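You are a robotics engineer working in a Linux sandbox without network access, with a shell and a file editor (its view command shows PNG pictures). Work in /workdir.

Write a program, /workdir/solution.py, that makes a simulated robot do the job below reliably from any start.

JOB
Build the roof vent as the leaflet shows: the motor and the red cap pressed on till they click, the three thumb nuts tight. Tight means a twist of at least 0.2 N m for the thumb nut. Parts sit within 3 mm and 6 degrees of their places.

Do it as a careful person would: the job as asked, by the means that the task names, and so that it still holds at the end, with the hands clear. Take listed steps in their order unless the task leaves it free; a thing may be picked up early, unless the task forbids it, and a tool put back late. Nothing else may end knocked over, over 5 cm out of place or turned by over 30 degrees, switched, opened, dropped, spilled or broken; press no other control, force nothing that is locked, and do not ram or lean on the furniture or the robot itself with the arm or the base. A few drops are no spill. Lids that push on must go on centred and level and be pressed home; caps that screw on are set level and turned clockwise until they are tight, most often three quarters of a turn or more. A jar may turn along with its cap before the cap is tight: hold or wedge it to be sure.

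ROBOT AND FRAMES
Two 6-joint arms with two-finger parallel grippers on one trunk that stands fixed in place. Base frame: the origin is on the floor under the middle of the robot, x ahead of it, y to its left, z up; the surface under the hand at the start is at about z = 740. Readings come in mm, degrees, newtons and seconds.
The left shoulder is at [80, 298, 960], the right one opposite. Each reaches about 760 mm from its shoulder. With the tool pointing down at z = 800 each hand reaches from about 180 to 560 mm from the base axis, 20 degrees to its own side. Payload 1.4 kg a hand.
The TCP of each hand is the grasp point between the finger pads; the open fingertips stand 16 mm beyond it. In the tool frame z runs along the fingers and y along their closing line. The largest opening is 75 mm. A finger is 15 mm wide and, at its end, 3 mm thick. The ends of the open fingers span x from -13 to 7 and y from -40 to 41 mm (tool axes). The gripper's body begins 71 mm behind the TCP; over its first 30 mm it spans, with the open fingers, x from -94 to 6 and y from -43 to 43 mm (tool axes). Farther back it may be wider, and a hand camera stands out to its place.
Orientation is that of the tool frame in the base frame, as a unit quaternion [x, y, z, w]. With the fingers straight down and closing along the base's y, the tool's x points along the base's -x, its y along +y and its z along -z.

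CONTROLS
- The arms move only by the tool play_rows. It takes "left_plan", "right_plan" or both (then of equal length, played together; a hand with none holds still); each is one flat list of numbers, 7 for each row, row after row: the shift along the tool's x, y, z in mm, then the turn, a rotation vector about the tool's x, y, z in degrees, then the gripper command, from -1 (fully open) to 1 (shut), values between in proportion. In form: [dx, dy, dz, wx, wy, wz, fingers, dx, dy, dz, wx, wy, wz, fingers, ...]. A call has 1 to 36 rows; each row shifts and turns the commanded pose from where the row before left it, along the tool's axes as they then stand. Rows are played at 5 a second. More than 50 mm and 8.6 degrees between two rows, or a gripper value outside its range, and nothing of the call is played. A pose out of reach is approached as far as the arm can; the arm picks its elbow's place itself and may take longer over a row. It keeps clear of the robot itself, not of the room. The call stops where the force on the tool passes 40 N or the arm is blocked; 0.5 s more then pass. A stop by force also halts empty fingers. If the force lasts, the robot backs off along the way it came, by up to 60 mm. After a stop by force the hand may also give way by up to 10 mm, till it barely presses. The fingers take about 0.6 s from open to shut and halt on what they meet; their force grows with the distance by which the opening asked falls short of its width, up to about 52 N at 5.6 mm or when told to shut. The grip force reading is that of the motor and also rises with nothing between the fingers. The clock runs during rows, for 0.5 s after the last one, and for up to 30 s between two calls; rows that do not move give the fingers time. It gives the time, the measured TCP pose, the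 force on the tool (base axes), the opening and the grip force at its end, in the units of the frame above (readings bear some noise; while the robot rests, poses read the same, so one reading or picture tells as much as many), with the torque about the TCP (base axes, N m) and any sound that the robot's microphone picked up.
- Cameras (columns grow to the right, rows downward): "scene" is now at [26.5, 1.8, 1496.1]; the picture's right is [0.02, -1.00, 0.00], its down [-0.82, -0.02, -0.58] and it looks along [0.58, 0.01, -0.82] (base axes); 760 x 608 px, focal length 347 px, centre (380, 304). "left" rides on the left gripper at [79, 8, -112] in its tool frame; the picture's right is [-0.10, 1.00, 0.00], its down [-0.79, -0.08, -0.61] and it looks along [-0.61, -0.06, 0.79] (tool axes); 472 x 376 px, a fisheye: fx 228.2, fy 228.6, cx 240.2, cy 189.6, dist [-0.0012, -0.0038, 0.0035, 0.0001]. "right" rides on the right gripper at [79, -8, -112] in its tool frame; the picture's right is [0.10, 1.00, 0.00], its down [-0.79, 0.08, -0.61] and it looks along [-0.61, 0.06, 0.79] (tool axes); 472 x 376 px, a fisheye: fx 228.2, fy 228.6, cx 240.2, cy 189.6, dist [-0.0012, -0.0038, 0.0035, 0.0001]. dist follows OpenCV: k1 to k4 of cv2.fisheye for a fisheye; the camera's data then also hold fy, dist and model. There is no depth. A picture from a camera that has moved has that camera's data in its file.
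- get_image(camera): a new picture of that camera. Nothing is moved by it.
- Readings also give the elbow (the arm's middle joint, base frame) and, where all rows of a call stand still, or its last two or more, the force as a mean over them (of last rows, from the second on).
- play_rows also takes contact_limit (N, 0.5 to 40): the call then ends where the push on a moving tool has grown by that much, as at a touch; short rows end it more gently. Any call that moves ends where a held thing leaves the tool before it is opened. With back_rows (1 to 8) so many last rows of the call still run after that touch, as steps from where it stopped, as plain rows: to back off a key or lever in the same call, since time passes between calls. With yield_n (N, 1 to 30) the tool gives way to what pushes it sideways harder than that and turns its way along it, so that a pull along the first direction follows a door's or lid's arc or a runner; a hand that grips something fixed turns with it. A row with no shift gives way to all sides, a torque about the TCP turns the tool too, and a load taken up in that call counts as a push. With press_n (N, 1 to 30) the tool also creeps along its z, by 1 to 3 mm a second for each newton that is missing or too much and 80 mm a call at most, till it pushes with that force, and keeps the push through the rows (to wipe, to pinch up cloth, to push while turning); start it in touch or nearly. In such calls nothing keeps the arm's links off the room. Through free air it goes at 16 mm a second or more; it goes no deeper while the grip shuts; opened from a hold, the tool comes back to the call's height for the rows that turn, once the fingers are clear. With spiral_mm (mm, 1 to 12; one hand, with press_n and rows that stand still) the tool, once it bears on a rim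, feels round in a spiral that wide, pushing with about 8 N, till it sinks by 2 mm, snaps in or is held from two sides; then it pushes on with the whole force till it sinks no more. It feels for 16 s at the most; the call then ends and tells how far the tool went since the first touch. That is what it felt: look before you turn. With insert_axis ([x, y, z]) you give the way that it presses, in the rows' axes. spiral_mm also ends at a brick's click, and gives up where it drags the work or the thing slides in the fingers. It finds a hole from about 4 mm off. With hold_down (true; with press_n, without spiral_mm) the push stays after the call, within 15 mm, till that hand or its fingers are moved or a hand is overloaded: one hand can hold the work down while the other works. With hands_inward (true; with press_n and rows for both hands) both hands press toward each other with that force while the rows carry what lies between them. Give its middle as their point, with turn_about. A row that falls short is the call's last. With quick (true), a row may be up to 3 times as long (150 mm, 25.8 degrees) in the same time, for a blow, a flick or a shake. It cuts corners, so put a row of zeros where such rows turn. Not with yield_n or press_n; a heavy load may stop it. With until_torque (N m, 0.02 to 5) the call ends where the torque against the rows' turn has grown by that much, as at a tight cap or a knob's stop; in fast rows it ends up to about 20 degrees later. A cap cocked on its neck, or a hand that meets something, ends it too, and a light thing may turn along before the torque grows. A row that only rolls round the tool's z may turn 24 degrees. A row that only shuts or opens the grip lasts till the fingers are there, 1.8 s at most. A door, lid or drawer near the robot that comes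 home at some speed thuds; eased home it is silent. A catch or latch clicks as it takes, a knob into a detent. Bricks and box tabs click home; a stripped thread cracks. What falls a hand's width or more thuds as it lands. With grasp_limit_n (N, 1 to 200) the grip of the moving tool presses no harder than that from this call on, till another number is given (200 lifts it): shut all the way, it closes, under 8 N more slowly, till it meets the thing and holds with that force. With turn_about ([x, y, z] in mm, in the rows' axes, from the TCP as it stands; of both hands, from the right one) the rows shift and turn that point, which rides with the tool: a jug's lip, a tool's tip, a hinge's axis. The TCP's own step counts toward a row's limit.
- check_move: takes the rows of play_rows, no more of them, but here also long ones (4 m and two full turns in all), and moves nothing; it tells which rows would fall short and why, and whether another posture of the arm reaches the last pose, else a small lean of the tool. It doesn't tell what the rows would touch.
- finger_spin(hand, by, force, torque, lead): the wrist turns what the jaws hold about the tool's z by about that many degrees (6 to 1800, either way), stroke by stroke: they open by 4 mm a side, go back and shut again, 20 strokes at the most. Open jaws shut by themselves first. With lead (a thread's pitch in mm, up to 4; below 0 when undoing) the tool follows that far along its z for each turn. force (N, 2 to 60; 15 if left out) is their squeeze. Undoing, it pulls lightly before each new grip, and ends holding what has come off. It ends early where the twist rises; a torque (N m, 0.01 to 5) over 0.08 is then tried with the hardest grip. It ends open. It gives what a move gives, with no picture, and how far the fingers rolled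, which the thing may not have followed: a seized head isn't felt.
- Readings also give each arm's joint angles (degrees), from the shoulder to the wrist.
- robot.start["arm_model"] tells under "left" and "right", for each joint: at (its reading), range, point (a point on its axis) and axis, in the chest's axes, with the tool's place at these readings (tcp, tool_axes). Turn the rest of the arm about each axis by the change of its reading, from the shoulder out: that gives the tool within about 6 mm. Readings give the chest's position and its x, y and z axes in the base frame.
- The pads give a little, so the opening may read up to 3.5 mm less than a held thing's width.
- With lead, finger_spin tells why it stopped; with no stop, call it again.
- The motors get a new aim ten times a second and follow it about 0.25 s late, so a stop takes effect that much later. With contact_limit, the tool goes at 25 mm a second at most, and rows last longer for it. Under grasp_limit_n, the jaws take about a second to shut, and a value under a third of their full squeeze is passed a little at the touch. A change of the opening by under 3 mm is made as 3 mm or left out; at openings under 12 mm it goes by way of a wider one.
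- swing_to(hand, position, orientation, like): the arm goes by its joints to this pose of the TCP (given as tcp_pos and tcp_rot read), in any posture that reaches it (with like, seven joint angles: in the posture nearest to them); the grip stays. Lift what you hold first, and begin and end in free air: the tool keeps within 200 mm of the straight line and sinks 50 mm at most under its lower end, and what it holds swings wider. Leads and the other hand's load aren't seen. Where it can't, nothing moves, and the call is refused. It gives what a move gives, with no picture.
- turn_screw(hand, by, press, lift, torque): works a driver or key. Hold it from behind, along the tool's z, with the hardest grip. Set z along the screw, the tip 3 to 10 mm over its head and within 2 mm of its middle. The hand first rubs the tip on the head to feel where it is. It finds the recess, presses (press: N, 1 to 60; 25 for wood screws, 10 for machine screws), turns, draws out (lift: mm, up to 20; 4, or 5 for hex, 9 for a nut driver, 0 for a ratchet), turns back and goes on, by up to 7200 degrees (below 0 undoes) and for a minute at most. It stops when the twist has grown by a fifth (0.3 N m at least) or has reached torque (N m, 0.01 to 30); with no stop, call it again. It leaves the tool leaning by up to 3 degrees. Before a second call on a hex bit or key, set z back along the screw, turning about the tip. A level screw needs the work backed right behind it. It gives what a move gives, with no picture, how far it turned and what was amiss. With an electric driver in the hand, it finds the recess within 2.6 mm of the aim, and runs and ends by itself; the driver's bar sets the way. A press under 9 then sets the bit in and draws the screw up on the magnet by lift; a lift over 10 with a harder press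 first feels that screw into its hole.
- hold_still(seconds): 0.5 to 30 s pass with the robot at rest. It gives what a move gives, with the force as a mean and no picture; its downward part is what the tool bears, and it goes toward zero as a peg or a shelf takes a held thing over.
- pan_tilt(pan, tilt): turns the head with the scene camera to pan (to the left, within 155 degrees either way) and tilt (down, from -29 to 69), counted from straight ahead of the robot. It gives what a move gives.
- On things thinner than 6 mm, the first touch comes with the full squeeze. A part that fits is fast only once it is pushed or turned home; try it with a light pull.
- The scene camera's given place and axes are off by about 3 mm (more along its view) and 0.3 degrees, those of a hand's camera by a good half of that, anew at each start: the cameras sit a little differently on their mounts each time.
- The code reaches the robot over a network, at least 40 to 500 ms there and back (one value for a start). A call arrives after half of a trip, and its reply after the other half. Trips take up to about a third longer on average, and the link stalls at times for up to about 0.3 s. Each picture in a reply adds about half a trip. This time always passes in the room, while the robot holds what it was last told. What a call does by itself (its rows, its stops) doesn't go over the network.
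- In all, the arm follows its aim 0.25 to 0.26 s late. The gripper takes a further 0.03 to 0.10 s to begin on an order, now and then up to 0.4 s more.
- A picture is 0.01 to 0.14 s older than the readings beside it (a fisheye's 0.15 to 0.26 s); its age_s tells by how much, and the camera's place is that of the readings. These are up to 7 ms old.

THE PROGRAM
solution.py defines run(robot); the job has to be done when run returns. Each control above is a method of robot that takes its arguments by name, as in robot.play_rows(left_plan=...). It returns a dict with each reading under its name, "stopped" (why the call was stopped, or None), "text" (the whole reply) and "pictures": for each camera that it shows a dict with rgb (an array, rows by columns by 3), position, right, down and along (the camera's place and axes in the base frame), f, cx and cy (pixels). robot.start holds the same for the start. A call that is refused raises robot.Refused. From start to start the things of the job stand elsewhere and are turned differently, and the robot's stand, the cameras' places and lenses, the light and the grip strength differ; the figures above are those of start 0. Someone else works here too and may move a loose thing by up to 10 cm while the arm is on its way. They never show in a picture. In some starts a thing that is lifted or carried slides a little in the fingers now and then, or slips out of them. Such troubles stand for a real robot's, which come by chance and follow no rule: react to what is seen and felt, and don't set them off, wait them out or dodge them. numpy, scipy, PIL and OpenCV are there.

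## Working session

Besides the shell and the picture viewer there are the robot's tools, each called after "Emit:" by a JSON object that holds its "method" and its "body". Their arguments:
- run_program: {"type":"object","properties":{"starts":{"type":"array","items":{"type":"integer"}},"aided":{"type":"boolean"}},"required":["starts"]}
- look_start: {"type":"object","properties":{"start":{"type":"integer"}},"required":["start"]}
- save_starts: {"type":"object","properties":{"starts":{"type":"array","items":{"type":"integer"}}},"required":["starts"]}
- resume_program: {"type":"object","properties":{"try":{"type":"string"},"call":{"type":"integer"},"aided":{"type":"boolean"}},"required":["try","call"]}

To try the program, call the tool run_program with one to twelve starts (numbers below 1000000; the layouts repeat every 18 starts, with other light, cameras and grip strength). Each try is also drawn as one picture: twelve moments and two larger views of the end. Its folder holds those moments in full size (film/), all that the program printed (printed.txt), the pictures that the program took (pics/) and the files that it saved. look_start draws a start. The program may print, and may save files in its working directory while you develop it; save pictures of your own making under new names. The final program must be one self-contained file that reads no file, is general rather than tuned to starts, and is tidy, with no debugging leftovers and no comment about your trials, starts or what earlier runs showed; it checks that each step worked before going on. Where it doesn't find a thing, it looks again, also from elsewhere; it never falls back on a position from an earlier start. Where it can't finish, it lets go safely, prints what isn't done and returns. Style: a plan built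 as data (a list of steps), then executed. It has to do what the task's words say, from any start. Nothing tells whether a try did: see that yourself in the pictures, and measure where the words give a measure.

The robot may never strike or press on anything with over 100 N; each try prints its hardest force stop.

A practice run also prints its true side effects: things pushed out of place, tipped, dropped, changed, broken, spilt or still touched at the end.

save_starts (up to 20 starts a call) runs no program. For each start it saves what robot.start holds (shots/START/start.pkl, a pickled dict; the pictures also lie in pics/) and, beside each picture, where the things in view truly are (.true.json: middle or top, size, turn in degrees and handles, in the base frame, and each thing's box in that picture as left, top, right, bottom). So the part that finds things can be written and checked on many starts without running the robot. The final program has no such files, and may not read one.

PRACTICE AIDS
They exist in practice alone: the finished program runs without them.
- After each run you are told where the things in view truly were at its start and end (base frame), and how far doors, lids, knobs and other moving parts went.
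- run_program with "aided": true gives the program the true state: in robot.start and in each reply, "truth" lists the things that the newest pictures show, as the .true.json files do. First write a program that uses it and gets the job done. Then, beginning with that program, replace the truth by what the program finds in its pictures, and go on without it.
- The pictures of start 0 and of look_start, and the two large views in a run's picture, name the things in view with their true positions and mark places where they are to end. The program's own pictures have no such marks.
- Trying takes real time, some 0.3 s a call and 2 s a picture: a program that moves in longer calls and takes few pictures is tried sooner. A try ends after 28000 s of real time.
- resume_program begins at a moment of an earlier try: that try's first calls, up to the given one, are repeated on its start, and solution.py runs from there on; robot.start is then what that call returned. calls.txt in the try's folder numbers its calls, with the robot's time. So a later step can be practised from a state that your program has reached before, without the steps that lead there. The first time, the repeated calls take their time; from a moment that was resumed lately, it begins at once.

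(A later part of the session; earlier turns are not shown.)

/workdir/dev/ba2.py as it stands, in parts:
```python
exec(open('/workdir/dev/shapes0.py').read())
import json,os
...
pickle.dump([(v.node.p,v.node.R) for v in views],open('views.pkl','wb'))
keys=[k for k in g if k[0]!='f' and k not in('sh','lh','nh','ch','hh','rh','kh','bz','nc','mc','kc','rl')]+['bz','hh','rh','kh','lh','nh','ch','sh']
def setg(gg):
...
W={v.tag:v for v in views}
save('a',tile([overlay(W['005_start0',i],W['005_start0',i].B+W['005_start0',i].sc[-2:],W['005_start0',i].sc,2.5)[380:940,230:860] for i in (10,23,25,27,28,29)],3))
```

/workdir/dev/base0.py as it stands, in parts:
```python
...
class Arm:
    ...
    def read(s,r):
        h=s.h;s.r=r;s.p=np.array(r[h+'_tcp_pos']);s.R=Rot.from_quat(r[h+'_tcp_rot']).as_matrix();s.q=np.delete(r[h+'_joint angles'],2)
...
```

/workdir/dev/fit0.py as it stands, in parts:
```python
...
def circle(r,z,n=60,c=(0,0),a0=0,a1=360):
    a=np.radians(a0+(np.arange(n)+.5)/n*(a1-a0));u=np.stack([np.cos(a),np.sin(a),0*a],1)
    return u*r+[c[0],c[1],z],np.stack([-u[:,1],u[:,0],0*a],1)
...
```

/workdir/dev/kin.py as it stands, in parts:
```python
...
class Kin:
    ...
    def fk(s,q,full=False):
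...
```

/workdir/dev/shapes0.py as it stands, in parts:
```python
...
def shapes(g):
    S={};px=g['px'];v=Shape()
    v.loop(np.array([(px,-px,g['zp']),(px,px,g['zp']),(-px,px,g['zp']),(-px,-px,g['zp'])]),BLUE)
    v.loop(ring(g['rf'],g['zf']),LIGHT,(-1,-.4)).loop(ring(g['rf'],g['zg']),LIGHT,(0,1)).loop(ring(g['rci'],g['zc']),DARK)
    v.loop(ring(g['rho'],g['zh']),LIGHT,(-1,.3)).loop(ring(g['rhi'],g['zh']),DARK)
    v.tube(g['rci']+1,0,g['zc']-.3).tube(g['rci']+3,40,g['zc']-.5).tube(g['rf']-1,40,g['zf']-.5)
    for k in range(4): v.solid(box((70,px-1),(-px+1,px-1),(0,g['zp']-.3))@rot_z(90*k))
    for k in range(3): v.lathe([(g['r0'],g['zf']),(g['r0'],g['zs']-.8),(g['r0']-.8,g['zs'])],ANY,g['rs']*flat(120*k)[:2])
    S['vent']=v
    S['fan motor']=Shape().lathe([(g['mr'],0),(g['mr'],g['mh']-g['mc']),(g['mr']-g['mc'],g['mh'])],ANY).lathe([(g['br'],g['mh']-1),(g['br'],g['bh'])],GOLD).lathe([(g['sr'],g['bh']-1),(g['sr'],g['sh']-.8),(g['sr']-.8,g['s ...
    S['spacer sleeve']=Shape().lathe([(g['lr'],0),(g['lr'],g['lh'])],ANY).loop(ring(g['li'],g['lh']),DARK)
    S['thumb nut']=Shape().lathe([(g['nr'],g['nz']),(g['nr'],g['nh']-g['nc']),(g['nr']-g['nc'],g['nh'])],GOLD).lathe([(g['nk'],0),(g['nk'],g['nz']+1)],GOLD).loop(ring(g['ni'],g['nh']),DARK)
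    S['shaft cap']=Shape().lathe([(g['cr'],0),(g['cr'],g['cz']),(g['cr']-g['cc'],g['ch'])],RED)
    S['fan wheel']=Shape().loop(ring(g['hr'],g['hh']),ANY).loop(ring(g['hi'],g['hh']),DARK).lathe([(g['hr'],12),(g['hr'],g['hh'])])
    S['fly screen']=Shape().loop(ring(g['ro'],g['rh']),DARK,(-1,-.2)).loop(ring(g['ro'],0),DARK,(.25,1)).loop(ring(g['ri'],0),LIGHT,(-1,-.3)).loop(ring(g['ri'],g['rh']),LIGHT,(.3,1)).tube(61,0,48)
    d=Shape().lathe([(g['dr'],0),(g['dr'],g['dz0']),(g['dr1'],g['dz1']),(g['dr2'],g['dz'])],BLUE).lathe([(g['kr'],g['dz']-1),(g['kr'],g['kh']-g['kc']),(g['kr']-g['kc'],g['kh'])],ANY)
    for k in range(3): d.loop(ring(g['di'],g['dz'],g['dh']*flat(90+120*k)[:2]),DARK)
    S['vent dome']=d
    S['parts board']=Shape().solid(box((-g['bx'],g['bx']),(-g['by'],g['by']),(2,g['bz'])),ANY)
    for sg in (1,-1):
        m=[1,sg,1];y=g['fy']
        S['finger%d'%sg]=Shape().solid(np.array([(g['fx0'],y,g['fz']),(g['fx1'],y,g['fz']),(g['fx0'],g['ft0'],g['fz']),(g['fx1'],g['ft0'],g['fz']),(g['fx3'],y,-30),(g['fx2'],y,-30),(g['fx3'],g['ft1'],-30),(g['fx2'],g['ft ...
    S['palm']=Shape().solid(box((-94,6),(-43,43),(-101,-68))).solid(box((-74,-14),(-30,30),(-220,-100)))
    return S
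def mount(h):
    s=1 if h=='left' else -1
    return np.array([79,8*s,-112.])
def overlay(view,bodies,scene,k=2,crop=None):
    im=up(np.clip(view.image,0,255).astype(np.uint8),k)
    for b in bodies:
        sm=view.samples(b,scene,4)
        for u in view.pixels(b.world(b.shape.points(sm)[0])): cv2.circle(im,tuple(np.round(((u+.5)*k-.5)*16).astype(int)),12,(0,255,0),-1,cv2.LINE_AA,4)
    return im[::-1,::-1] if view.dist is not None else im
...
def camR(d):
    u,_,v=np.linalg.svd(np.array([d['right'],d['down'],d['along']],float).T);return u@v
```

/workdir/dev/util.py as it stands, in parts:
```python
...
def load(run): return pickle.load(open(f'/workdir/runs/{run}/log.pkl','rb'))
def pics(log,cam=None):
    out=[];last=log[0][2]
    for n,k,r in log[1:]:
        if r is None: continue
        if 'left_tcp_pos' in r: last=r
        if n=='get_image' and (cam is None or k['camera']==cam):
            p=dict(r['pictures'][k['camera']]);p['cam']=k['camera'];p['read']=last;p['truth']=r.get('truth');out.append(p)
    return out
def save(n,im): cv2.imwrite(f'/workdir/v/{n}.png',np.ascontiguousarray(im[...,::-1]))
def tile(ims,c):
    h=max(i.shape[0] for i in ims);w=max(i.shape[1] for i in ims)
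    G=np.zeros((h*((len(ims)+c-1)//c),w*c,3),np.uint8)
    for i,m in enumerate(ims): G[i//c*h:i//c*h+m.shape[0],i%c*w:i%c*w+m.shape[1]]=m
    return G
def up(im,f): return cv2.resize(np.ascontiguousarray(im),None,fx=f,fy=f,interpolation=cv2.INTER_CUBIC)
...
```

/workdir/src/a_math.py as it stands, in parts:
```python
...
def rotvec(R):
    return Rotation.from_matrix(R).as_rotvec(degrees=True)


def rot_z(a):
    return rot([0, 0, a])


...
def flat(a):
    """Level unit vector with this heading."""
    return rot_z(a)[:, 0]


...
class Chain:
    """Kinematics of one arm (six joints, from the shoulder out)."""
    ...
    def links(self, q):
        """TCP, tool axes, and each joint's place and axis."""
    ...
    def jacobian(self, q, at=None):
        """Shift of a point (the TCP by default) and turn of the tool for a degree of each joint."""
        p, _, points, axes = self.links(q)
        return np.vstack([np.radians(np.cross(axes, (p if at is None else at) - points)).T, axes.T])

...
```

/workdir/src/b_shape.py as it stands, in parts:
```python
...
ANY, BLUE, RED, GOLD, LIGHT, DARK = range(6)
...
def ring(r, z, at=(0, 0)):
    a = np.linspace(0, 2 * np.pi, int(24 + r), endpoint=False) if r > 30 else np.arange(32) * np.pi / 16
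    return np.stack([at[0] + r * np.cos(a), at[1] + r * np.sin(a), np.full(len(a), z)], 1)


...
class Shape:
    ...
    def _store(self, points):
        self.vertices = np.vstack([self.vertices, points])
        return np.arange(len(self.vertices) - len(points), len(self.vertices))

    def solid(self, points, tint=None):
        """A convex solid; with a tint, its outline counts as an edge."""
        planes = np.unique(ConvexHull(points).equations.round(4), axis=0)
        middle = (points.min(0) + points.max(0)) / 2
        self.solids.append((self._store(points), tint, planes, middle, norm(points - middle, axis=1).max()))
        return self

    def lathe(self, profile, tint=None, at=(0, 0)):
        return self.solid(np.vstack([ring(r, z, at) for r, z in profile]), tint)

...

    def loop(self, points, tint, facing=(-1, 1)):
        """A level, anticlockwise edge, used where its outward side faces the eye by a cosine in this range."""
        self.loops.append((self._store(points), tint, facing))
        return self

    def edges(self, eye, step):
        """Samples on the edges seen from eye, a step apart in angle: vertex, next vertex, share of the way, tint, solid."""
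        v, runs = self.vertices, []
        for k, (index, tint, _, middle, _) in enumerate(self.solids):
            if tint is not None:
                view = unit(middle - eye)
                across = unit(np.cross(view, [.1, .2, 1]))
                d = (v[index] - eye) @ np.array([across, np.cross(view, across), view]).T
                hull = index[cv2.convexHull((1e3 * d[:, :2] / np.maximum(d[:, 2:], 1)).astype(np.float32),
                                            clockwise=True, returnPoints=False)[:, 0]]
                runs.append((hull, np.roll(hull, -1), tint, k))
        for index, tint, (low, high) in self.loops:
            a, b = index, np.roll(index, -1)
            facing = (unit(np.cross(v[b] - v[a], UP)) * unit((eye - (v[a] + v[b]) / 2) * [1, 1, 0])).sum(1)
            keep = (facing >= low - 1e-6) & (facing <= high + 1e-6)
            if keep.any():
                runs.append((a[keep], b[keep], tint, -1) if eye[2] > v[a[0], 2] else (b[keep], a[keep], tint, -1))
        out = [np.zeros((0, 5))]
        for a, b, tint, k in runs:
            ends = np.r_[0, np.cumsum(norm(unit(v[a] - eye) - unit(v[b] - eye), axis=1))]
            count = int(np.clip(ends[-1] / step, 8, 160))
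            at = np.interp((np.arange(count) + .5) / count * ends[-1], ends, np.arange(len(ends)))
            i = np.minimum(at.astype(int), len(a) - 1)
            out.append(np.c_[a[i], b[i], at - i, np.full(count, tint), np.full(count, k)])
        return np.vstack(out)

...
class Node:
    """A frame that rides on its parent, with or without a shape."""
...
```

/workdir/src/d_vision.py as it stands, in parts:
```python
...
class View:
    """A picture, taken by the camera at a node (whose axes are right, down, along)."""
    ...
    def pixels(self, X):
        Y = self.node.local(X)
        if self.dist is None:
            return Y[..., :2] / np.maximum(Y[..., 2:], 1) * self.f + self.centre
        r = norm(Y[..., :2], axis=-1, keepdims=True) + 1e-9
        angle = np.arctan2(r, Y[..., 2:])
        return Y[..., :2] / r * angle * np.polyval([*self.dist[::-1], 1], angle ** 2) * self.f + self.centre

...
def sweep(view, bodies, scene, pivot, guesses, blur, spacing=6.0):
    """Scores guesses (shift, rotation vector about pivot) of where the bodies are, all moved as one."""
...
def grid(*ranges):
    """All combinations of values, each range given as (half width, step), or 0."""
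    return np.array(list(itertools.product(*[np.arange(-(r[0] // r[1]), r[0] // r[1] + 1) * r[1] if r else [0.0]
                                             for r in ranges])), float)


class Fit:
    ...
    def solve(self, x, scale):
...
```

View /workdir/v/a.png

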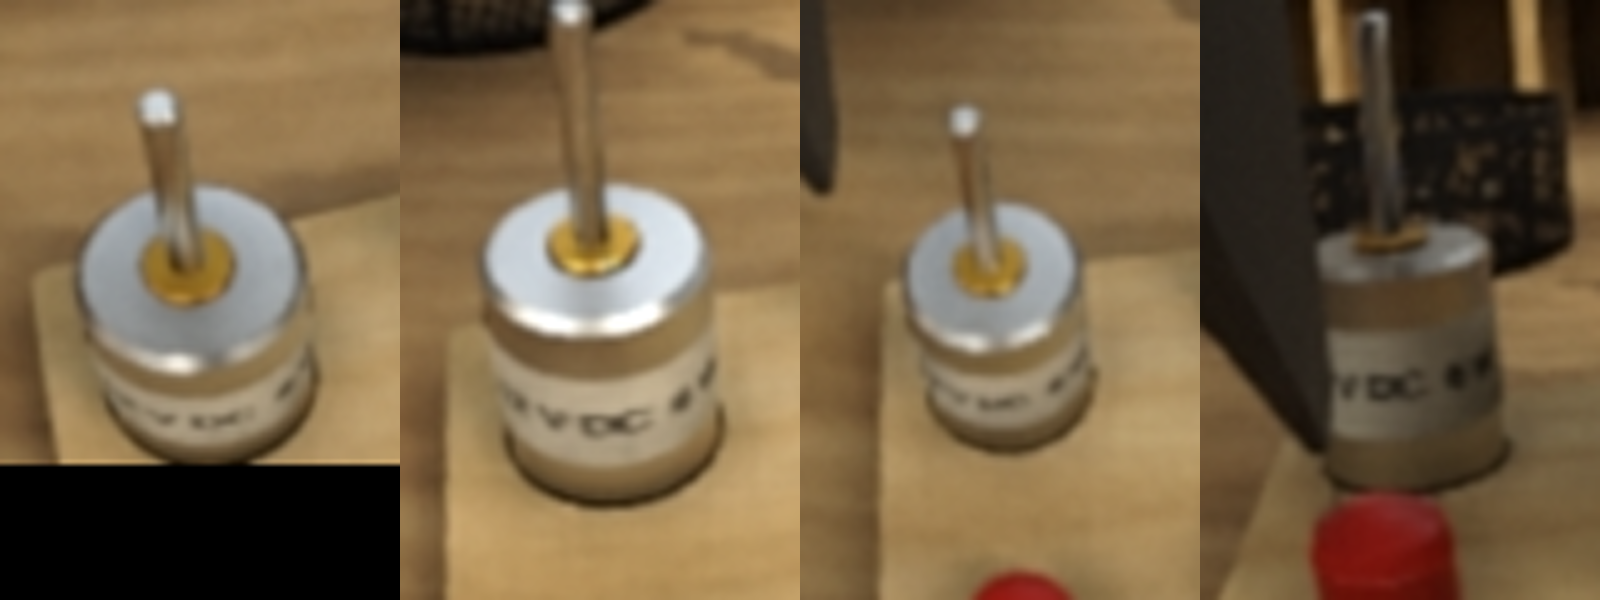

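```bash
cd /workdir && python - <<'E'
import re,pickle
s=open('src/b_shape.py').read()
s=s.replace('''    def loop(self, points, tint, facing=(-1, 1)):
        """A level, anticlockwise edge, used where its outward side faces the eye by a cosine in this range."""
        self.loops.append((self._store(points), tint, facing))''','''    def loop(self, points, tint, facing=(-1, 1), on=-1):
        """A level, anticlockwise edge (on a solid), used where its outward side faces the eye by a cosine in this range."""
        self.loops.append((self._store(points), tint, facing, on))''')
s=s.replace('for index, tint, (low, high) in self.loops:','for index, tint, (low, high), on in self.loops:')
s=s.replace('runs.append((a[keep], b[keep], tint, -1) if eye[2] > v[a[0], 2] else (b[keep], a[keep], tint, -1))','runs.append((a[keep], b[keep], tint, on) if eye[2] > v[a[0], 2] else (b[keep], a[keep], tint, on))')
open('src/b_shape.py','w').write(s)
s=open('dev/shapes0.py').read()
s=s.replace("(g['dr2'],g['dz'])],BLUE)","(g['dr2'],g['dzh']),(25,g['dz'])],BLUE)").replace("ring(g['di'],g['dz'],g['dh']*flat(90+120*k)[:2]),DARK)","ring(g['di'],g['dzh'],g['rs']*flat(90+120*k)[:2]),DARK,on=0)").replace("dh=80.","dzh=24.5")
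open('dev/shapes0.py','w').write(s)
g=pickle.load(open('g2.pkl','rb'));g.pop('dh');g.update(dzh=24.5,dz=32.,dr2=77.,dz1=19.,dr1=97.,dz0=5.);pickle.dump(g,open('g2.pkl','wb'))
E
sed -i "s/'kc','rl')\]/'kc','rl','dr2')]/; s/for i in (10,23,25,27,28,29)/for i in (9,10,11,7,13,29)/" dev/ba2.py; time python dev/ba2.py
cat > dev/am.py <<'E'
exec(open('/workdir/dev/shapes0.py').read())
F=pickle.load(open('fixes.pkl','rb'))
from collections import defaultdict
C={'left':Chain(1),'right':Chain(-1)}
G_=defaultdict(list)
def torque(ch,q):
    p,R,P,A=ch.links(q)
    m=[(.5*(P[1]+P[2]),1.0,2),(.5*(P[2]+P[3]),1.0,3),(P[4],.5,4),(p-110*R[:,2]-30*R[:,0],.7,6)]
    return np.array([sum(w*9.81e-3*np.cross(c-P[j],-UP)@A[j] for c,w,n in m if j<n) for j in range(6)])
for tag,h,rd,(p0,R0),(p1,R1),cov,ql in F:
    if ql<.8: continue
    q=np.delete(rd[h+'_joint angles'],2);e=np.r_[p1-p0,rotvec(R1@R0.T)]
    G_[int(tag[0].split('start')[1]),tag[0][:3],h].append((q,e,C[h].jacobian(q,p0),cov,torque(C[h],q),R0,tag))
for k,v in G_.items():
    if k[1]=='005' or k[0]<3:
        print(k)
        for q,e,J,cov,tq,R0,tag in v: print(tag[1],q.round(0),e.round(1),np.linalg.solve(J,e).round(1),tq.round(1)[1:],np.sqrt(np.diag(cov))[:3].max().round(1))
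E
python dev/am.py
```

```text
{'px': 106.4, 'zp': 51.3, 'rf': 99.0, 'zf': 54.6, 'zg': 54.6, 'rci': 54.7, 'zc': 65.3, 'rho': 21.4, 'rhi': 15.8, 'zh': 32.0, 'rs': 77.1, 'zs': 116.8, 'r0': 2.7, 'mr': 15.0, 'mh': 45.6, 'mc': 1.5, 'br': 6.2, 'bh': 46.4, 'sr': 2.5, 'sh': 82.5, 'lr': 6.7, 'lh': 48.7, 'li': 3.1, 'nr': 13.0, 'nz': 4.5, 'nh': 13.8, 'nk': 7.5, 'ni': 2.9, 'nc': 0.7, 'cr': 8.6, 'ch': 15.6, 'cc': 1.9, 'cz': 13.7, 'hr': 15.1, 'hh': 23.0, 'hi': 2.8, 'ro': 61.9, 'ri': 59.0, 'rh': 47.5, 'rl': 4.0, 'dr': 105.0, 'dz0': 4.4, 'dr1': 95.7, 'dz1': 22.5, 'dr2': 77.0, 'dz': 32.0, 'kr': 16.2, 'kh': 55.3, 'kc': 1.5, 'dzh': 23.8, 'di': 3.2, 'bx': 102.7, 'by': 51.5, 'bz': 12.2, 'fx0': 6.0, 'fx1': -2.0, 'ft0': 3.0, 'fx2': -42.0, 'ft1': 13.0, 'ft2': 5.0, 'fx3': 6.0, 'fz': 16.0, 'fy': 0.0, 'vx': 579.4, 'vy': -0.2}
{'vent': 0.18, 'fan wheel': 0.29, 'fly screen': 0.14, 'vent dome': 0.26, 'spacer sleeve': 0.23, 'fan motor': 0.4, 'thumb nut': 0.28, 'parts board': 0.29, 'shaft cap': 0.38}
quality [0.76 0.84 0.85 0.87 0.89 0.9  0.9  0.91 0.92 0.92 0.94 0.94 0.96 0.96 0.97]
(0, '005', 'right')
4 [29. 50. 57. 34. 91.  1.] [ 6.9 -5.3 -3.6 -4.1  0.3  2.2] [ 0.2  3.3 -4.9  3.9  1.3 -3.8] [10.4  5.1  0.9 -0.  -0. ] 0.2
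5 [ 32.  50.  60.  20. 115.  19.] [ 4.8 -8.7 -3.8 -4.9  1.4  2. ] [-0.1  3.  -4.7  3.5  0.6 -4.4] [10.5  5.2  1.  -0.1  0. ] 0.4
6 [ 24.  50.  61.  19.  62. -22.] [ 6.1 -0.1 -2.6 -3.2 -1.1  1.8] [ 0.6  2.2 -3.6  3.5  1.2 -3.8] [10.5  5.2  1.   0.1  0. ] 0.2
7 [ 33.  50.  64.  28. 100.  13.] [ 6.8 -7.1 -3.3 -4.4  0.8  2.7] [-0.   3.3 -5.   4.   0.8 -4.2] [10.4  5.   0.9 -0.  -0. ] 0.2
8 [27. 46. 58. 33. 93.  3.] [ 5.2 -3.1 -3.4 -4.3  0.5  2.4] [ 0.5  3.2 -4.7  3.7  1.3 -3.8] [10.1  5.2  0.9 -0.   0. ] 0.3
9 [ 8. 39. 79. 42. 94.  8.] [ 3.5 -1.7  0.3 -2.4  1.6  3.3] [ 0.9  2.2 -3.2  2.8  1.1 -3. ] [ 9.   4.6  0.5 -0.   0. ] 0.3
(0, '005', 'left')
13 [ 43.  12. 116.  16. 118.  33.] [ 0.4  5.9 -0.4  0.4  0.9 -1.5] [-0.7 -0.1  0.4 -0.2 -1.5 -1.8] [ 6.1  4.7  0.8 -0.1 -0. ] 0.3
15 [ 43.  12. 116.  16. 118.  33.] [ 0.3  5.8 -0.8  0.4  0.9 -1.5] [-0.7 -0.   0.4 -0.3 -1.5 -1.7] [ 6.1  4.7  0.8 -0.1 -0. ] 0.3
17 [32. 42. 65. 72. 91. 33.] [ 1.2  3.3 -1.3 -1.   0.5 -1. ] [-0.4 -0.   0.5 -0.7 -1.2 -1.3] [ 9.   4.4  0.1  0.  -0. ] 0.3
18 [29. 46. 60. 36. 91.  0.] [ 2.   6.9 -1.1  0.3  0.4 -1.2] [-0.6 -0.   0.4  0.2 -1.1 -1.5] [10.1  5.1  0.9 -0.   0. ] 0.3
19 [ 32.  48.  60.  20. 115.  19.] [ 2.1 10.1 -0.6  0.6  0.8 -2.1] [-0.9 -0.2  0.6 -0.3 -2.3 -2.2] [10.4  5.2  1.  -0.1 -0. ] 0.6
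20 [ 24.  49.  61.  19.  62. -22.] [ 2.5  3.4 -0.4  0.2 -0.3 -1.5] [-0.3  0.1 -0.2  0.6 -1.2 -1.6] [10.4  5.2  1.   0.1  0. ] 0.3
21 [ 33.  48.  64.  27. 101.  13.] [ 2.4  6.8 -1.4  0.4  0.7 -1.5] [-0.6  0.3 -0.1  0.3 -1.4 -1.6] [10.3  5.1  0.9 -0.  -0. ] 0.2
22 [27. 46. 58. 33. 92.  3.] [ 1.7  5.  -1.9  0.5  0.6 -1.7] [-0.4  0.4 -0.3  0.5 -1.3 -1.6] [10.2  5.1  0.9 -0.  -0. ] 0.4
23 [12. 52. 65. 29. 91.  2.] [-0.2  5.  -1.8 -0.3  0.3 -1.5] [-0.4 -0.1  0.6 -0.3 -1.3 -1.4] [10.4  4.9  0.8 -0.   0. ] 0.3
25 [-9. 52. 67. 14. 91.  1.] [-0.8 -5.4 -2.4  0.  -0.1  2.9] [ 0.3 -0.2  1.  -0.8  2.3  2.2] [10.5  5.   1.  -0.  -0. ] 2.9
26 [ -3.  25. 101.  23.  89.  -2.] [-0.   5.6 -1.2 -0.5 -0.  -1.1] [-0.7  0.1  0.1 -0.2 -1.4 -1.3] [7.5 4.6 0.7 0.  0. ] 0.2
27 [ -4.  18. 121.   4.  93.   3.] [-1.4  3.5 -1.5 -0.5  0.1 -1.8] [-0.4  0.   0.4 -0.4 -1.8 -1.5] [ 6.4  4.3  0.8 -0.   0. ] 0.2
28 [-2. 30. 95. 44. 92.  7.] [-0.7  6.1 -0.9 -1.1 -0.2 -0.9] [-0.8 -0.1  0.4 -0.5 -1.4 -1.5] [ 7.7  4.3  0.3 -0.   0. ] 0.2
(0, '004', 'right')
1 [ 23.  24.  79.  58.  87. -12.] [ 7.  -3.3  0.2 -2.6  0.5  3.4] [ 0.5  1.9 -2.   1.9  1.1 -3.5] [7.6 4.7 0.5 0.  0. ] 0.5
2 [26. 32. 73. 41. 86. -8.] [ 6.5 -4.4 -0.4 -3.6  0.2  2.7] [ 0.3  2.1 -2.8  2.7  1.3 -3.7] [8.7 5.  0.8 0.  0. ] 0.4
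3 [ 6. 33. 81. 53. 90.  4.] [ 4.9 -1.6  0.2 -1.5  1.4  3.8] [ 0.9  2.1 -2.8  2.3  0.7 -3.1] [ 8.3  4.5  0.4  0.  -0. ] 0.4
(0, '004', 'left')
4 [23. 24. 79. 58. 88. -7.] [ 1.1  5.2 -2.1 -0.7  0.2 -1.2] [-0.6 -0.4  0.9 -0.6 -1.3 -1.5] [ 7.6  4.7  0.5 -0.   0. ] 0.4
5 [27. 32. 73. 41. 88. -3.] [ 1.3  6.1 -0.2  0.   0.3 -1.3] [-0.6 -0.3  0.5  0.1 -1.1 -1.5] [8.7 5.  0.8 0.  0. ] 0.5
6 [ 4. 32. 82. 64. 89.  3.] [ 1.2  4.2 -2.9 -1.7 -0.2 -1.2] [-0.5  0.1  0.3 -0.8 -1.7 -1.6] [ 8.   4.3  0.1  0.  -0. ] 0.5
7 [ 2. 38. 72. 47. 90.  2.] [-0.6  4.1 -0.9 -1.   0.1 -1.6] [-0.4 -0.1  0.4 -0.2 -1.7 -1.4] [ 9.1  4.8  0.6  0.  -0. ] 0.3
(1, '004', 'right')
1 [ 23.  24.  79.  58.  87. -12.] [-9.8  6.6 -1.1  0.9 -1.8 -3.8] [ 0.5 -2.5  3.2 -3.   1.2  4.1] [7.5 4.7 0.5 0.  0. ] 0.5
2 [26. 32. 73. 41. 86. -8.] [-9.8  6.1  0.4  1.6 -0.9 -3.7] [ 0.4 -2.5  3.5 -2.9  1.4  4. ] [8.7 5.  0.8 0.  0. ] 0.4
3 [ 5. 32. 82. 52. 90.  4.] [-4.3  9.3 -2.5  0.6 -2.5 -3.7] [ 0.3 -2.4  3.4 -3.5  0.6  4. ] [ 8.3  4.5  0.4  0.  -0. ] 0.4
(1, '004', 'left')
4 [23. 24. 80. 58. 89. -7.] [-4.8 -2.6 -2.   1.  -2.3  0.5] [ 0.9 -1.9  2.8 -2.6  2.2  0.7] [ 7.5  4.7  0.5 -0.   0. ] 0.4
5 [27. 32. 74. 40. 89. -3.] [-5.  -3.2 -0.1  0.8 -2.   1. ] [ 0.9 -1.8  2.7 -2.4  2.4  0.7] [8.7 5.  0.8 0.  0. ] 0.5
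6 [ 4. 32. 82. 65. 89.  3.] [-3.3 -2.5 -3.9  1.4 -1.9 -0.4] [ 0.7 -1.6  2.6 -2.7  1.6  0.3] [ 8.   4.3  0.1  0.  -0. ] 0.4
7 [ 2. 38. 71. 46. 90.  2.] [-3.6 -4.2 -1.7  1.2 -1.5  0.4] [ 0.7 -2.   3.3 -2.8  1.6  0.5] [ 9.1  4.8  0.6  0.  -0. ] 0.2
(2, '004', 'right')
1 [ 23.  24.  80.  58.  87. -12.] [-1.2  0.3 -4.6  1.  -3.7  2.2] [ 0.7 -3.   4.3 -5.   0.  -1.5] [7.5 4.7 0.5 0.  0. ] 0.6
2 [26. 32. 74. 41. 86. -8.] [-1.  -0.3  0.2  0.4 -3.7  1.9] [ 0.6 -3.1  4.5 -4.8  0.4 -1.8] [8.7 5.  0.8 0.  0. ] 0.4
3 [ 6. 33. 81. 52. 90.  4.] [-2.7 -2.8 -5.2  0.4 -4.   2.4] [ 0.2 -3.2  4.8 -5.6 -0.5 -2.1] [ 8.3  4.5  0.4  0.  -0. ] 0.4
(2, '004', 'left')
4 [23. 24. 80. 58. 88. -7.] [ 0.4  4.6  1.5  2.   1.3 -0.3] [-0.3  0.9 -1.   2.1  1.1 -0.9] [ 7.5  4.7  0.5 -0.   0. ] 0.4
5 [27. 32. 74. 40. 88. -3.] [-0.1  5.6  0.3  2.3  1.5  0. ] [-0.3  1.2 -1.5  2.7  1.1 -1. ] [8.7 5.  0.8 0.  0. ] 0.5
6 [ 4. 32. 82. 65. 89.  4.] [ 1.8 -0.   2.9  0.8  1.7 -0.8] [ 0.3  1.3 -1.9  2.3  0.7 -0.5] [ 7.9  4.3  0.1  0.  -0. ] 0.4
7 [ 2. 38. 72. 46. 90.  2.] [-2.2 -1.4  1.5  0.8  2.1 -0.4] [ 0.4  1.  -1.5  2.6  0.7 -0.3] [ 9.1  4.8  0.6  0.  -0. ] 0.2
real	1m13.637s
user	1m35.549s
sys	0m2.688s
```

```bash
cd /workdir && cat >> dev/am.py <<'E'
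print('tool frame errors at the TCP')
for k,v in G_.items():
    if k[1]=='005' or k[0]<2:
        print(k)
        for q,e,J,cov,tq,R0,tag in v:
            ch=C[k[2]];p,R=ch.fk(q);Jt=ch.jacobian(q);et=Jt@np.linalg.solve(J,e)
            print(tag[1],q.round(0),'base',et[:3].round(1),'tool',(et[:3]@R).round(1),(et[3:]@R).round(1))
from scipy.optimize import minimize
def feats(h,q,J,tq):
    ch=C[h];p,R=ch.fk(q);c=p+R@mount(h);Z=np.zeros((3,3))
    sk=lambda R,a:np.vstack([np.radians(np.cross(R.T,a)).T,R])
    return dict(j1=J[:,:1],j234=J[:,1:4],j56=J[:,4:],rt=sk(R,c-p),tt=np.vstack([R,Z]),base=np.vstack([EYE3,Z]),sag=J[:,1:4]*tq[1:4]/[10,5,1],gain=J*(q-[20,40,75,40,90,0])/30,camrot=np.vstack([Z,R]),
       wj1=J[:,:1],wj234=J[:,1:4],wj56=J[:,4:],wp=np.vstack([EYE3,Z]),wr=np.vstack([Z,EYE3]))
D=defaultdict(list)
for k,v in G_.items():
    for q,e,J,cov,tq,R0,tag in v:
        if np.sqrt(np.diag(cov))[:3].max()<1: D[k[0],k[2]].append((e,cov*4,feats(k[2],q,J,tq)))
from scipy.linalg import block_diag
names=list(next(iter(D.values()))[0][2]);KS=[]
for k,v in D.items():
    KS.append((np.concatenate([x[0] for x in v]),block_diag(*[x[1] for x in v]),np.array([block_diag(*[x[2][n]@x[2][n].T for x in v]) if n[0]=='w' else (lambda A:A@A.T)(np.vstack([x[2][n] for x in v])) for n in names])))
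def nll(l):
    t=0
    for y,N,K in KS:
        S=N+np.tensordot(np.exp(2*l),K,1);t+=y@np.linalg.solve(S,y)+np.linalg.slogdet(S)[1]
    return t
r=minimize(nll,np.zeros(len(names))-1,method='L-BFGS-B',bounds=[(-6,2)]*len(names));print(dict(zip(names,np.exp(r.x).round(2).tolist())),r.fun)
E
python dev/am.py | sed -n '/tool frame/,$p'
```

```text
tool frame errors at the TCP
(0, '005', 'right')
4 [29. 50. 57. 34. 91.  1.] base [ 3.9 -3.5 -9.3] tool [ 4.6 -5.   8.3] [ 1.2  2.3 -4. ]
5 [ 32.  50.  60.  20. 115.  19.] base [ 4.3 -4.1 -8. ] tool [ 4.  -4.1  8.2] [ 1.2  1.4 -5.2]
6 [ 24.  50.  61.  19.  62. -22.] base [ 2.3  1.9 -8.2] tool [ 5.2 -0.9  7. ] [-0.   2.2 -3.1]
7 [ 33.  50.  64.  28. 100.  13.] base [ 4.2 -4.  -8.5] tool [ 3.3 -5.   8.4] [ 1.3  2.  -4.6]
8 [27. 46. 58. 33. 93.  3.] base [ 2.5 -0.1 -9.1] tool [ 4.7 -1.1  8. ] [ 1.   2.2 -4.3]
9 [ 8. 39. 79. 42. 94.  8.] base [ 0.9  1.6 -3.2] tool [0.3 1.6 3.3] [ 1.1  1.6 -4. ]
(0, '005', 'left')
13 [ 43.  12. 116.  16. 118.  33.] base [-0.2  2.6 -2.6] tool [2.  2.6 1.6] [0.7 0.9 1.3]
15 [ 43.  12. 116.  16. 118.  33.] base [-0.3  2.5 -2.9] tool [2.3 2.5 1.8] [0.7 0.9 1.3]
17 [32. 42. 65. 72. 91. 33.] base [ 0.2 -0.1 -1.8] tool [-0.2 -0.1  1.8] [1.1 0.5 1. ]
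18 [29. 46. 60. 36. 91.  0.] base [ 0.3  4.7 -2.2] tool [3.  4.3 0.5] [0.7 0.5 1. ]
19 [ 32.  48.  60.  20. 115.  19.] base [ 1.8  5.1 -2.6] tool [1.2 5.2 2.9] [1.4 0.8 1.7]
20 [ 24.  49.  61.  19.  62. -22.] base [-0.6  1.8 -0.5] tool [ 1.4  0.4 -1.3] [1.  0.  1.1]
21 [ 33.  48.  64.  27. 101.  13.] base [ 0.9  3.7 -3.2] tool [2.2 3.9 2.3] [0.8 0.8 1.3]
22 [27. 46. 58. 33. 92.  3.] base [-0.4  1.7 -3.6] tool [3.2 1.4 1.9] [1.  0.7 1.4]
23 [12. 52. 65. 29. 91.  2.] base [-1.1  1.6 -2.2] tool [2.4 1.3 1.1] [1.1 0.2 1.1]
25 [-9. 52. 67. 14. 91.  1.] base [-1.7  1.4 -2.3] tool [2.6 1.7 0.6] [-2.1 -0.1 -2. ]
26 [ -3.  25. 101.  23.  89.  -2.] base [-0.1  2.7 -1.2] tool [0.6 2.6 1. ] [1.  0.  0.7]
27 [ -4.  18. 121.   4.  93.   3.] base [-1.1 -1.  -1.8] tool [ 2.1 -0.8  0.7] [1.5 0.2 1.1]
28 [-2. 30. 95. 44. 92.  7.] base [-0.2  2.7 -0.8] tool [-0.1  2.7  0.9] [ 1.3 -0.   0.7]
(0, '004', 'right')
1 [ 23.  24.  79.  58.  87. -12.] base [ 2.  -1.9 -3.9] tool [ 0.7 -2.6  3.9] [ 0.6  1.9 -3.8]
2 [26. 32. 73. 41. 86. -8.] base [ 2.6 -2.9 -5.8] tool [ 2.9 -3.8  5.1] [ 0.9  2.2 -3.8]
3 [ 6. 33. 81. 53. 90.  4.] base [ 1.8  2.7 -2.6] tool [-1.2  2.6  3. ] [ 0.6  1.5 -4. ]
(0, '004', 'left')
4 [23. 24. 79. 58. 88. -7.] base [-0.5  2.2 -1.7] tool [2.1 1.6 1.1] [ 1.1 -0.2  1. ]
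5 [27. 32. 73. 41. 88. -3.] base [-0.5  3.8 -0.8] tool [ 2.4  3.  -0.6] [0.8 0.3 1. ]
6 [ 4. 32. 82. 64. 89.  3.] base [ 1.4 -0.6 -2.3] tool [-1.4 -0.6  2.3] [ 1.7 -0.2  1.1]
7 [ 2. 38. 72. 47. 90.  2.] base [-1.  -0.3 -1.1] tool [ 1.3 -0.3  0.6] [1.5 0.2 1. ]
(1, '004', 'right')
1 [ 23.  24.  79.  58.  87. -12.] base [-2.6  2.1  2.8] tool [-0.1  3.2 -3. ] [ 1.5 -2.   3.5]
2 [26. 32. 73. 41. 86. -8.] base [-3.9  1.   4.3] tool [-0.3  3.  -5.1] [ 1.4 -1.6  3.5]
3 [ 5. 32. 82. 52. 90.  4.] base [0.5 3.6 2.1] tool [-1.   3.7 -1.9] [ 0.3 -2.6  3.6]
(1, '004', 'left')
4 [23. 24. 80. 58. 89. -7.] base [-1.1 -0.4  0.6] tool [ 0.5 -0.8 -0.9] [-2.1 -1.4  0.2]
5 [27. 32. 74. 40. 89. -3.] base [-2.1 -0.7  2.6] tool [-0.3 -1.7 -3. ] [-1.9 -1.3  0.1]
6 [ 4. 32. 82. 65. 89.  3.] base [ 0.3 -0.2 -1.4] tool [-0.3 -0.1  1.4] [-1.5 -1.9  0.4]
7 [ 2. 38. 71. 46. 90.  2.] base [-1.8 -1.9  1.2] tool [ 1.1 -2.  -1.7] [-1.3 -1.5  0.2]
{'j1': 0.33, 'j234': 1.66, 'j56': 1.6, 'rt': 0.0, 'tt': 1.87, 'base': 7.39, 'sag': 0.99, 'gain': 0.15, 'camrot': 0.0, 'wj1': 0.09, 'wj234': 0.04, 'wj56': 0.22, 'wp': 0.31, 'wr': 0.0} 381.08389803233473
```

```bash
cd /workdir && cat > dev/t4.py <<'E'
exec(open('/workdir/dev/shapes0.py').read())
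g=dict(G);g.update(pickle.load(open('g2.pkl','rb')))
def mk(g):
    S=shapes(g);return S
def setup(S,ds):
    h=ds[0]['cam'];rd=ds[0]['read'];hand=Node(S['palm'],name='hand');R=Rotation.from_quat(rd[h+'_tcp_rot']).as_matrix()
    cam=Node(None,(np.array(ds[0]['position'])-rd[h+'_tcp_pos'])@R,R.T@camR(ds[0]),hand)
    F=[Node(S['finger%d'%s],(0,s*rd[h+'_finger_gap']/2,0),parent=hand,name='hand') for s in(1,-1)]
    return cam,hand,F,[View(d,cam) for d in ds]
sets=[]
for s in range(9):
    P=pics(load(f'004_start{s}'))
    for h in('left','right'): sets.append([d for d in P if d['cam']==h])
S=mk(g);ims=[]
for ds in sets:
    cam,hand,F,V=setup(S,ds);p0=cam.p.copy();R0=cam.R
    f=Fit(V,F,F+[hand],{cam:(2,2,2,.15,.15,.15)},(8,6,4,3,2,1.5))
    print(ds[0]['cam'],ds[0]['read'][ds[0]['cam']+'_finger_gap'],p0.round(1),rotvec(R0).round(1),(cam.p-p0).round(1),[round(f.share[b],2) for b in F],np.sqrt(np.diag(f.spread[cam]))[:3].round(2))
    if len(ims)<2: ims.append(overlay(V[-1],F,F+[hand],5)[600:1250,700:1600])
P=pics(load('005_start0'));Fx={f[0]:f for f in pickle.load(open('fixes.pkl','rb'))}
for i in (23,13):
    v=View(P[i],Node(None,*Fx['005_start0',i][4]));u=v.pixels(np.array([627,190,752.])).astype(int);k=6 if i==23 else 12;w=900//k//2;hh=650//k//2
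    im=up(P[i]['rgb'],k)
    for r,z,c in ((50,0,(255,0,0)),(50,14,(0,255,0)),(15,0,(255,0,0)),(15,14,(0,255,0))):
        for x in v.pixels(ring(r,740+z,(627,190))): cv2.circle(im,tuple(((x+.5)*k).astype(int)),2,c,-1)
    ims.append(im[(u[1]-hh)*k:(u[1]+hh)*k,(u[0]-w)*k:(u[0]+w)*k][::-1,::-1])
save('a',tile(ims,2))
E
python dev/t4.py
```

```text
left 75.0 [  78.2    7.4 -112.7] [-28.6 -31.4  91.8] [ 0.7 -0.3  1.3] [np.float64(0.71), np.float64(0.77)] [0.27 0.38 0.29]
right 75.0 [  79.2   -8.3 -112.8] [-30.6 -27.9  81.1] [-1.6  3.   2.5] [np.float64(0.78), np.float64(0.7)] [0.28 0.39 0.32]
left 75.0 [  78.4    7.2 -112.8] [-28.5 -31.5  91.7] [1.4 1.1 1.2] [np.float64(0.7), np.float64(0.85)] [0.27 0.38 0.3 ]
right 75.0 [  79.4   -8.1 -113.2] [-30.5 -27.7  81.1] [0.2 0.7 0.1] [np.float64(0.76), np.float64(0.67)] [0.28 0.39 0.32]
left 75.1 [  78.9    8.  -113. ] [-28.6 -31.3  91.7] [ 2.7  0.9 -1. ] [np.float64(0.64), np.float64(0.76)] [0.28 0.39 0.31]
right 75.1 [  78.4   -7.6 -112.6] [-30.6 -27.7  81. ] [-2.1 -0.4  2. ] [np.float64(0.78), np.float64(0.71)] [0.28 0.38 0.31]
left 74.9 [  79.1    7.3 -112.8] [-28.5 -31.4  91.7] [ 2.3  0.4 -1.5] [np.float64(0.58), np.float64(0.8)] [0.29 0.4  0.31]
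right 74.9 [  79.2   -7.1 -112.9] [-30.5 -27.8  81.1] [-1.7 -1.7  2.4] [np.float64(0.8), np.float64(0.71)] [0.28 0.38 0.31]
left 74.9 [  79.5    8.2 -112.6] [-28.4 -31.4  92.1] [-0.6  0.3 -0.9] [np.float64(0.61), np.float64(0.74)] [0.28 0.39 0.3 ]
right 74.9 [  78.6   -6.8 -112.5] [-30.7 -28.   81.2] [ 0.3 -0.2  2.8] [np.float64(0.72), np.float64(0.71)] [0.28 0.39 0.31]
left 75.0 [  79.2    7.4 -113.1] [-28.3 -31.4  91.7] [ 2.5  3.5 -0.1] [np.float64(0.6), np.float64(0.83)] [0.28 0.39 0.31]
right 75.0 [  78.9   -7.  -113. ] [-30.6 -27.6  81.2] [ 1.4  0.2 -0.4] [np.float64(0.74), np.float64(0.72)] [0.29 0.39 0.32]
left 75.0 [  78.7    8.5 -113. ] [-28.5 -31.3  91.7] [ 2.8 -1.9  2. ] [np.float64(0.63), np.float64(0.78)] [0.27 0.39 0.3 ]
right 75.0 [  77.9   -7.6 -112.7] [-30.6 -27.7  81.2] [1.5 0.1 0. ] [np.float64(0.72), np.float64(0.74)] [0.28 0.39 0.33]
left 75.0 [  77.5    8.2 -113. ] [-28.3 -31.4  91.9] [ 0.6 -1.   0.7] [np.float64(0.71), np.float64(0.87)] [0.27 0.38 0.29]
right 75.0 [  78.4   -8.2 -112.9] [-30.4 -27.6  81.3] [ 0.9 -1.5 -0.2] [np.float64(0.67), np.float64(0.72)] [0.29 0.39 0.33]
left 75.0 [  79.6    7.3 -112.5] [-28.5 -31.2  91.7] [-1.7  0.3 -0.9] [np.float64(0.64), np.float64(0.9)] [0.28 0.39 0.29]
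right 75.0 [  79.4   -6.9 -112.6] [-30.6 -27.8  81. ] [-0.8  1.1  0.9] [np.float64(0.73), np.float64(0.77)] [0.28 0.39 0.31]
```

View /workdir/v/a.png

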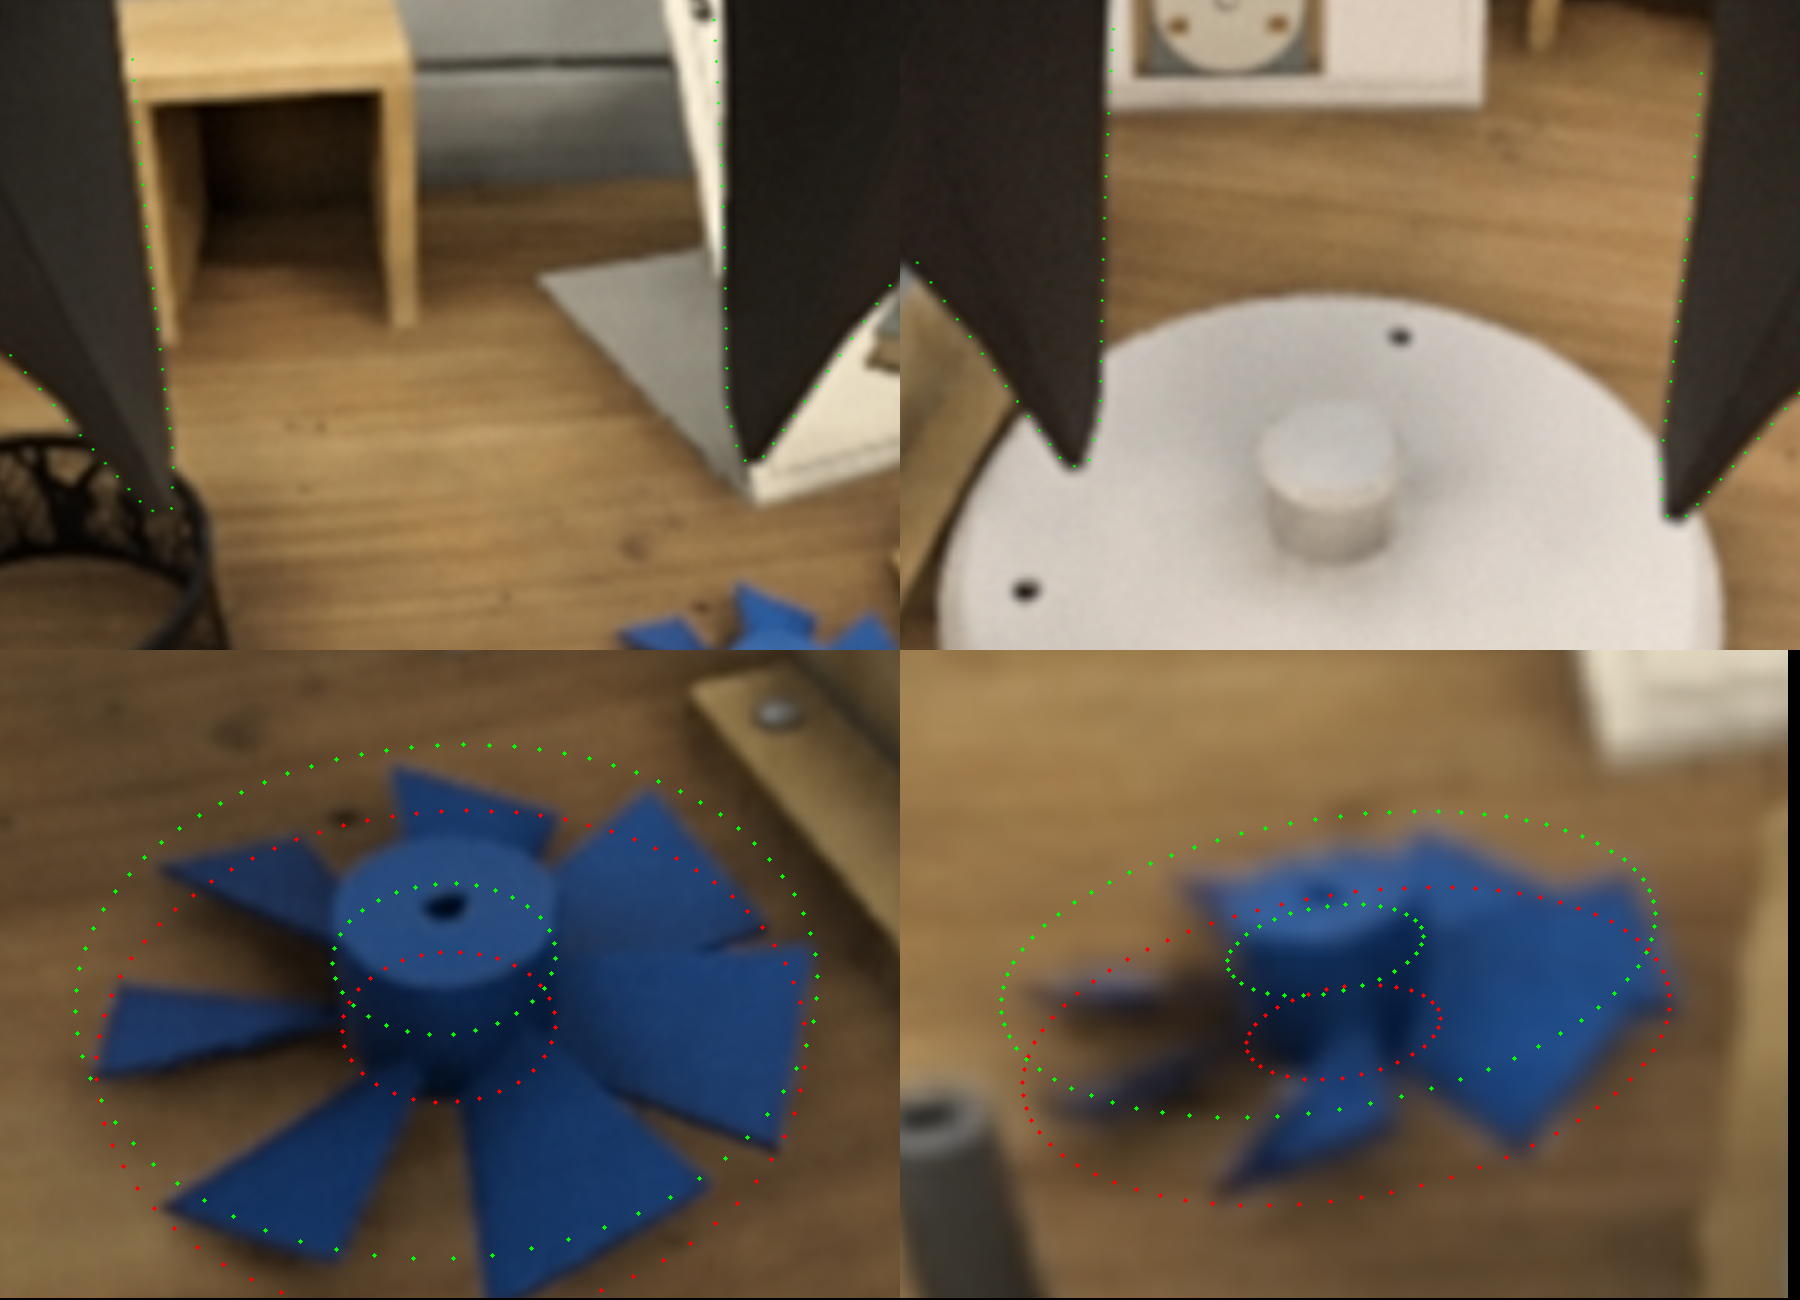

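```bash
cd /workdir && python - <<'E'
s=open('dev/shapes0.py').read()
s=s.replace("    S['fly screen']=","    for k in range(7): S['fan wheel'].solid((np.array([(x,y*w,z) for x,w in((14,g['w0']),(g['wx'],g['ww'])) for y in(-1,1) for z in(-.7,.7)])@rot([g['wp'],0,0]).T+[0,0,g['wz']])@rot_z(g['wa']+k*360/7).T,BLUE)\n    S['fly screen']=")
s=s.replace("G=dict(","G=dict(w0=5.,wx=48.,ww=15.,wp=28.,wz=8.,wa=0.,")
s=s.replace(".lathe([(g['hr'],12),(g['hr'],g['hh'])])",".lathe([(g['hr'],0),(g['hr'],g['hh'])],BLUE)").replace("loop(ring(g['hr'],g['hh']),ANY)","loop(ring(g['hr'],g['hh']),LIGHT,(0,1))")
open('dev/shapes0.py','w').write(s)
E
cat > dev/t5.py <<'E'
exec(open('/workdir/dev/shapes0.py').read())
g=dict(G);g.update(pickle.load(open('g2.pkl','rb')))
P=pics(load('005_start0'));Fx={f[0]:f for f in pickle.load(open('fixes.pkl','rb'))}
T=[t for t in P[23]['truth'] if t['name']=='fan wheel'][0] if not isinstance(P[23]['truth'],dict) else [t for t in P[23]['truth']['things'] if t['name']=='fan wheel'][0]
v=View(P[23],Node(None,*Fx['005_start0',23][4]));print(T)
for wp in (28,-28):
    b=Node(shapes({**g,'wp':wp})['fan wheel'],(627,190,740),rot_z(T['yaw']));gs=grid(0,0,0,0,0,(26,2));r=sweep(v,[b],[b],b.p,gs,1.5);print(wp,gs[r.argmax(),5],r.max())
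E
python dev/t5.py
```

```text
{'name': 'fan wheel', 'centre': [627.0, 190.0, 752.0], 'size': [98.0, 100.0, 24.0], 'yaw': -73.0, 'tilt': 0, 'foot_top_z': [740.0, 764.0]}
28 2.0 0.7468971964269207
-28 10.0 0.4226958894043346
```

```bash
cd /workdir && sed -i "s/for i in (9,10,11,7,13,29)/for i in (9,10,23,7,13,29)/" dev/ba2.py; time python dev/ba2.py
```

```text
{'w0': 4.5, 'wx': 48.2, 'ww': 15.3, 'wp': 22.8, 'wz': 5.8, 'wa': 1.5, 'px': 106.4, 'zp': 51.2, 'rf': 99.0, 'zf': 54.5, 'zg': 54.6, 'rci': 54.7, 'zc': 65.2, 'rho': 21.4, 'rhi': 15.8, 'zh': 32.0, 'rs': 77.1, 'zs': 116.8, 'r0': 2.7, 'mr': 15.0, 'mh': 45.6, 'mc': 1.5, 'br': 6.2, 'bh': 46.4, 'sr': 2.5, 'sh': 82.5, 'lr': 6.7, 'lh': 48.7, 'li': 3.1, 'nr': 13.0, 'nz': 4.5, 'nh': 13.8, 'nk': 7.4, 'ni': 2.9, 'nc': 0.7, 'cr': 8.6, 'ch': 15.6, 'cc': 1.9, 'cz': 13.7, 'hr': 14.8, 'hh': 22.8, 'hi': 2.8, 'ro': 61.8, 'ri': 59.0, 'rh': 47.5, 'rl': 4.0, 'dr': 105.0, 'dz0': 4.3, 'dr1': 95.9, 'dz1': 22.4, 'dr2': 77.0, 'dz': 32.0, 'kr': 16.1, 'kh': 55.3, 'kc': 1.5, 'dzh': 23.7, 'di': 3.2, 'bx': 102.7, 'by': 51.5, 'bz': 12.1, 'fx0': 6.0, 'fx1': -2.0, 'ft0': 3.0, 'fx2': -42.0, 'ft1': 13.0, 'ft2': 5.0, 'fx3': 6.0, 'fz': 16.0, 'fy': 0.0, 'vx': 579.5, 'vy': -0.0}
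{'vent': 0.18, 'fan wheel': 0.35, 'fly screen': 0.14, 'vent dome': 0.26, 'spacer sleeve': 0.23, 'fan motor': 0.41, 'thumb nut': 0.28, 'parts board': 0.3, 'shaft cap': 0.39}
quality [0.72 0.81 0.83 0.85 0.87 0.88 0.88 0.89 0.9  0.9  0.91 0.91 0.92 0.93 0.96]
real	1m34.406s
user	2m1.388s
sys	0m3.250s
```

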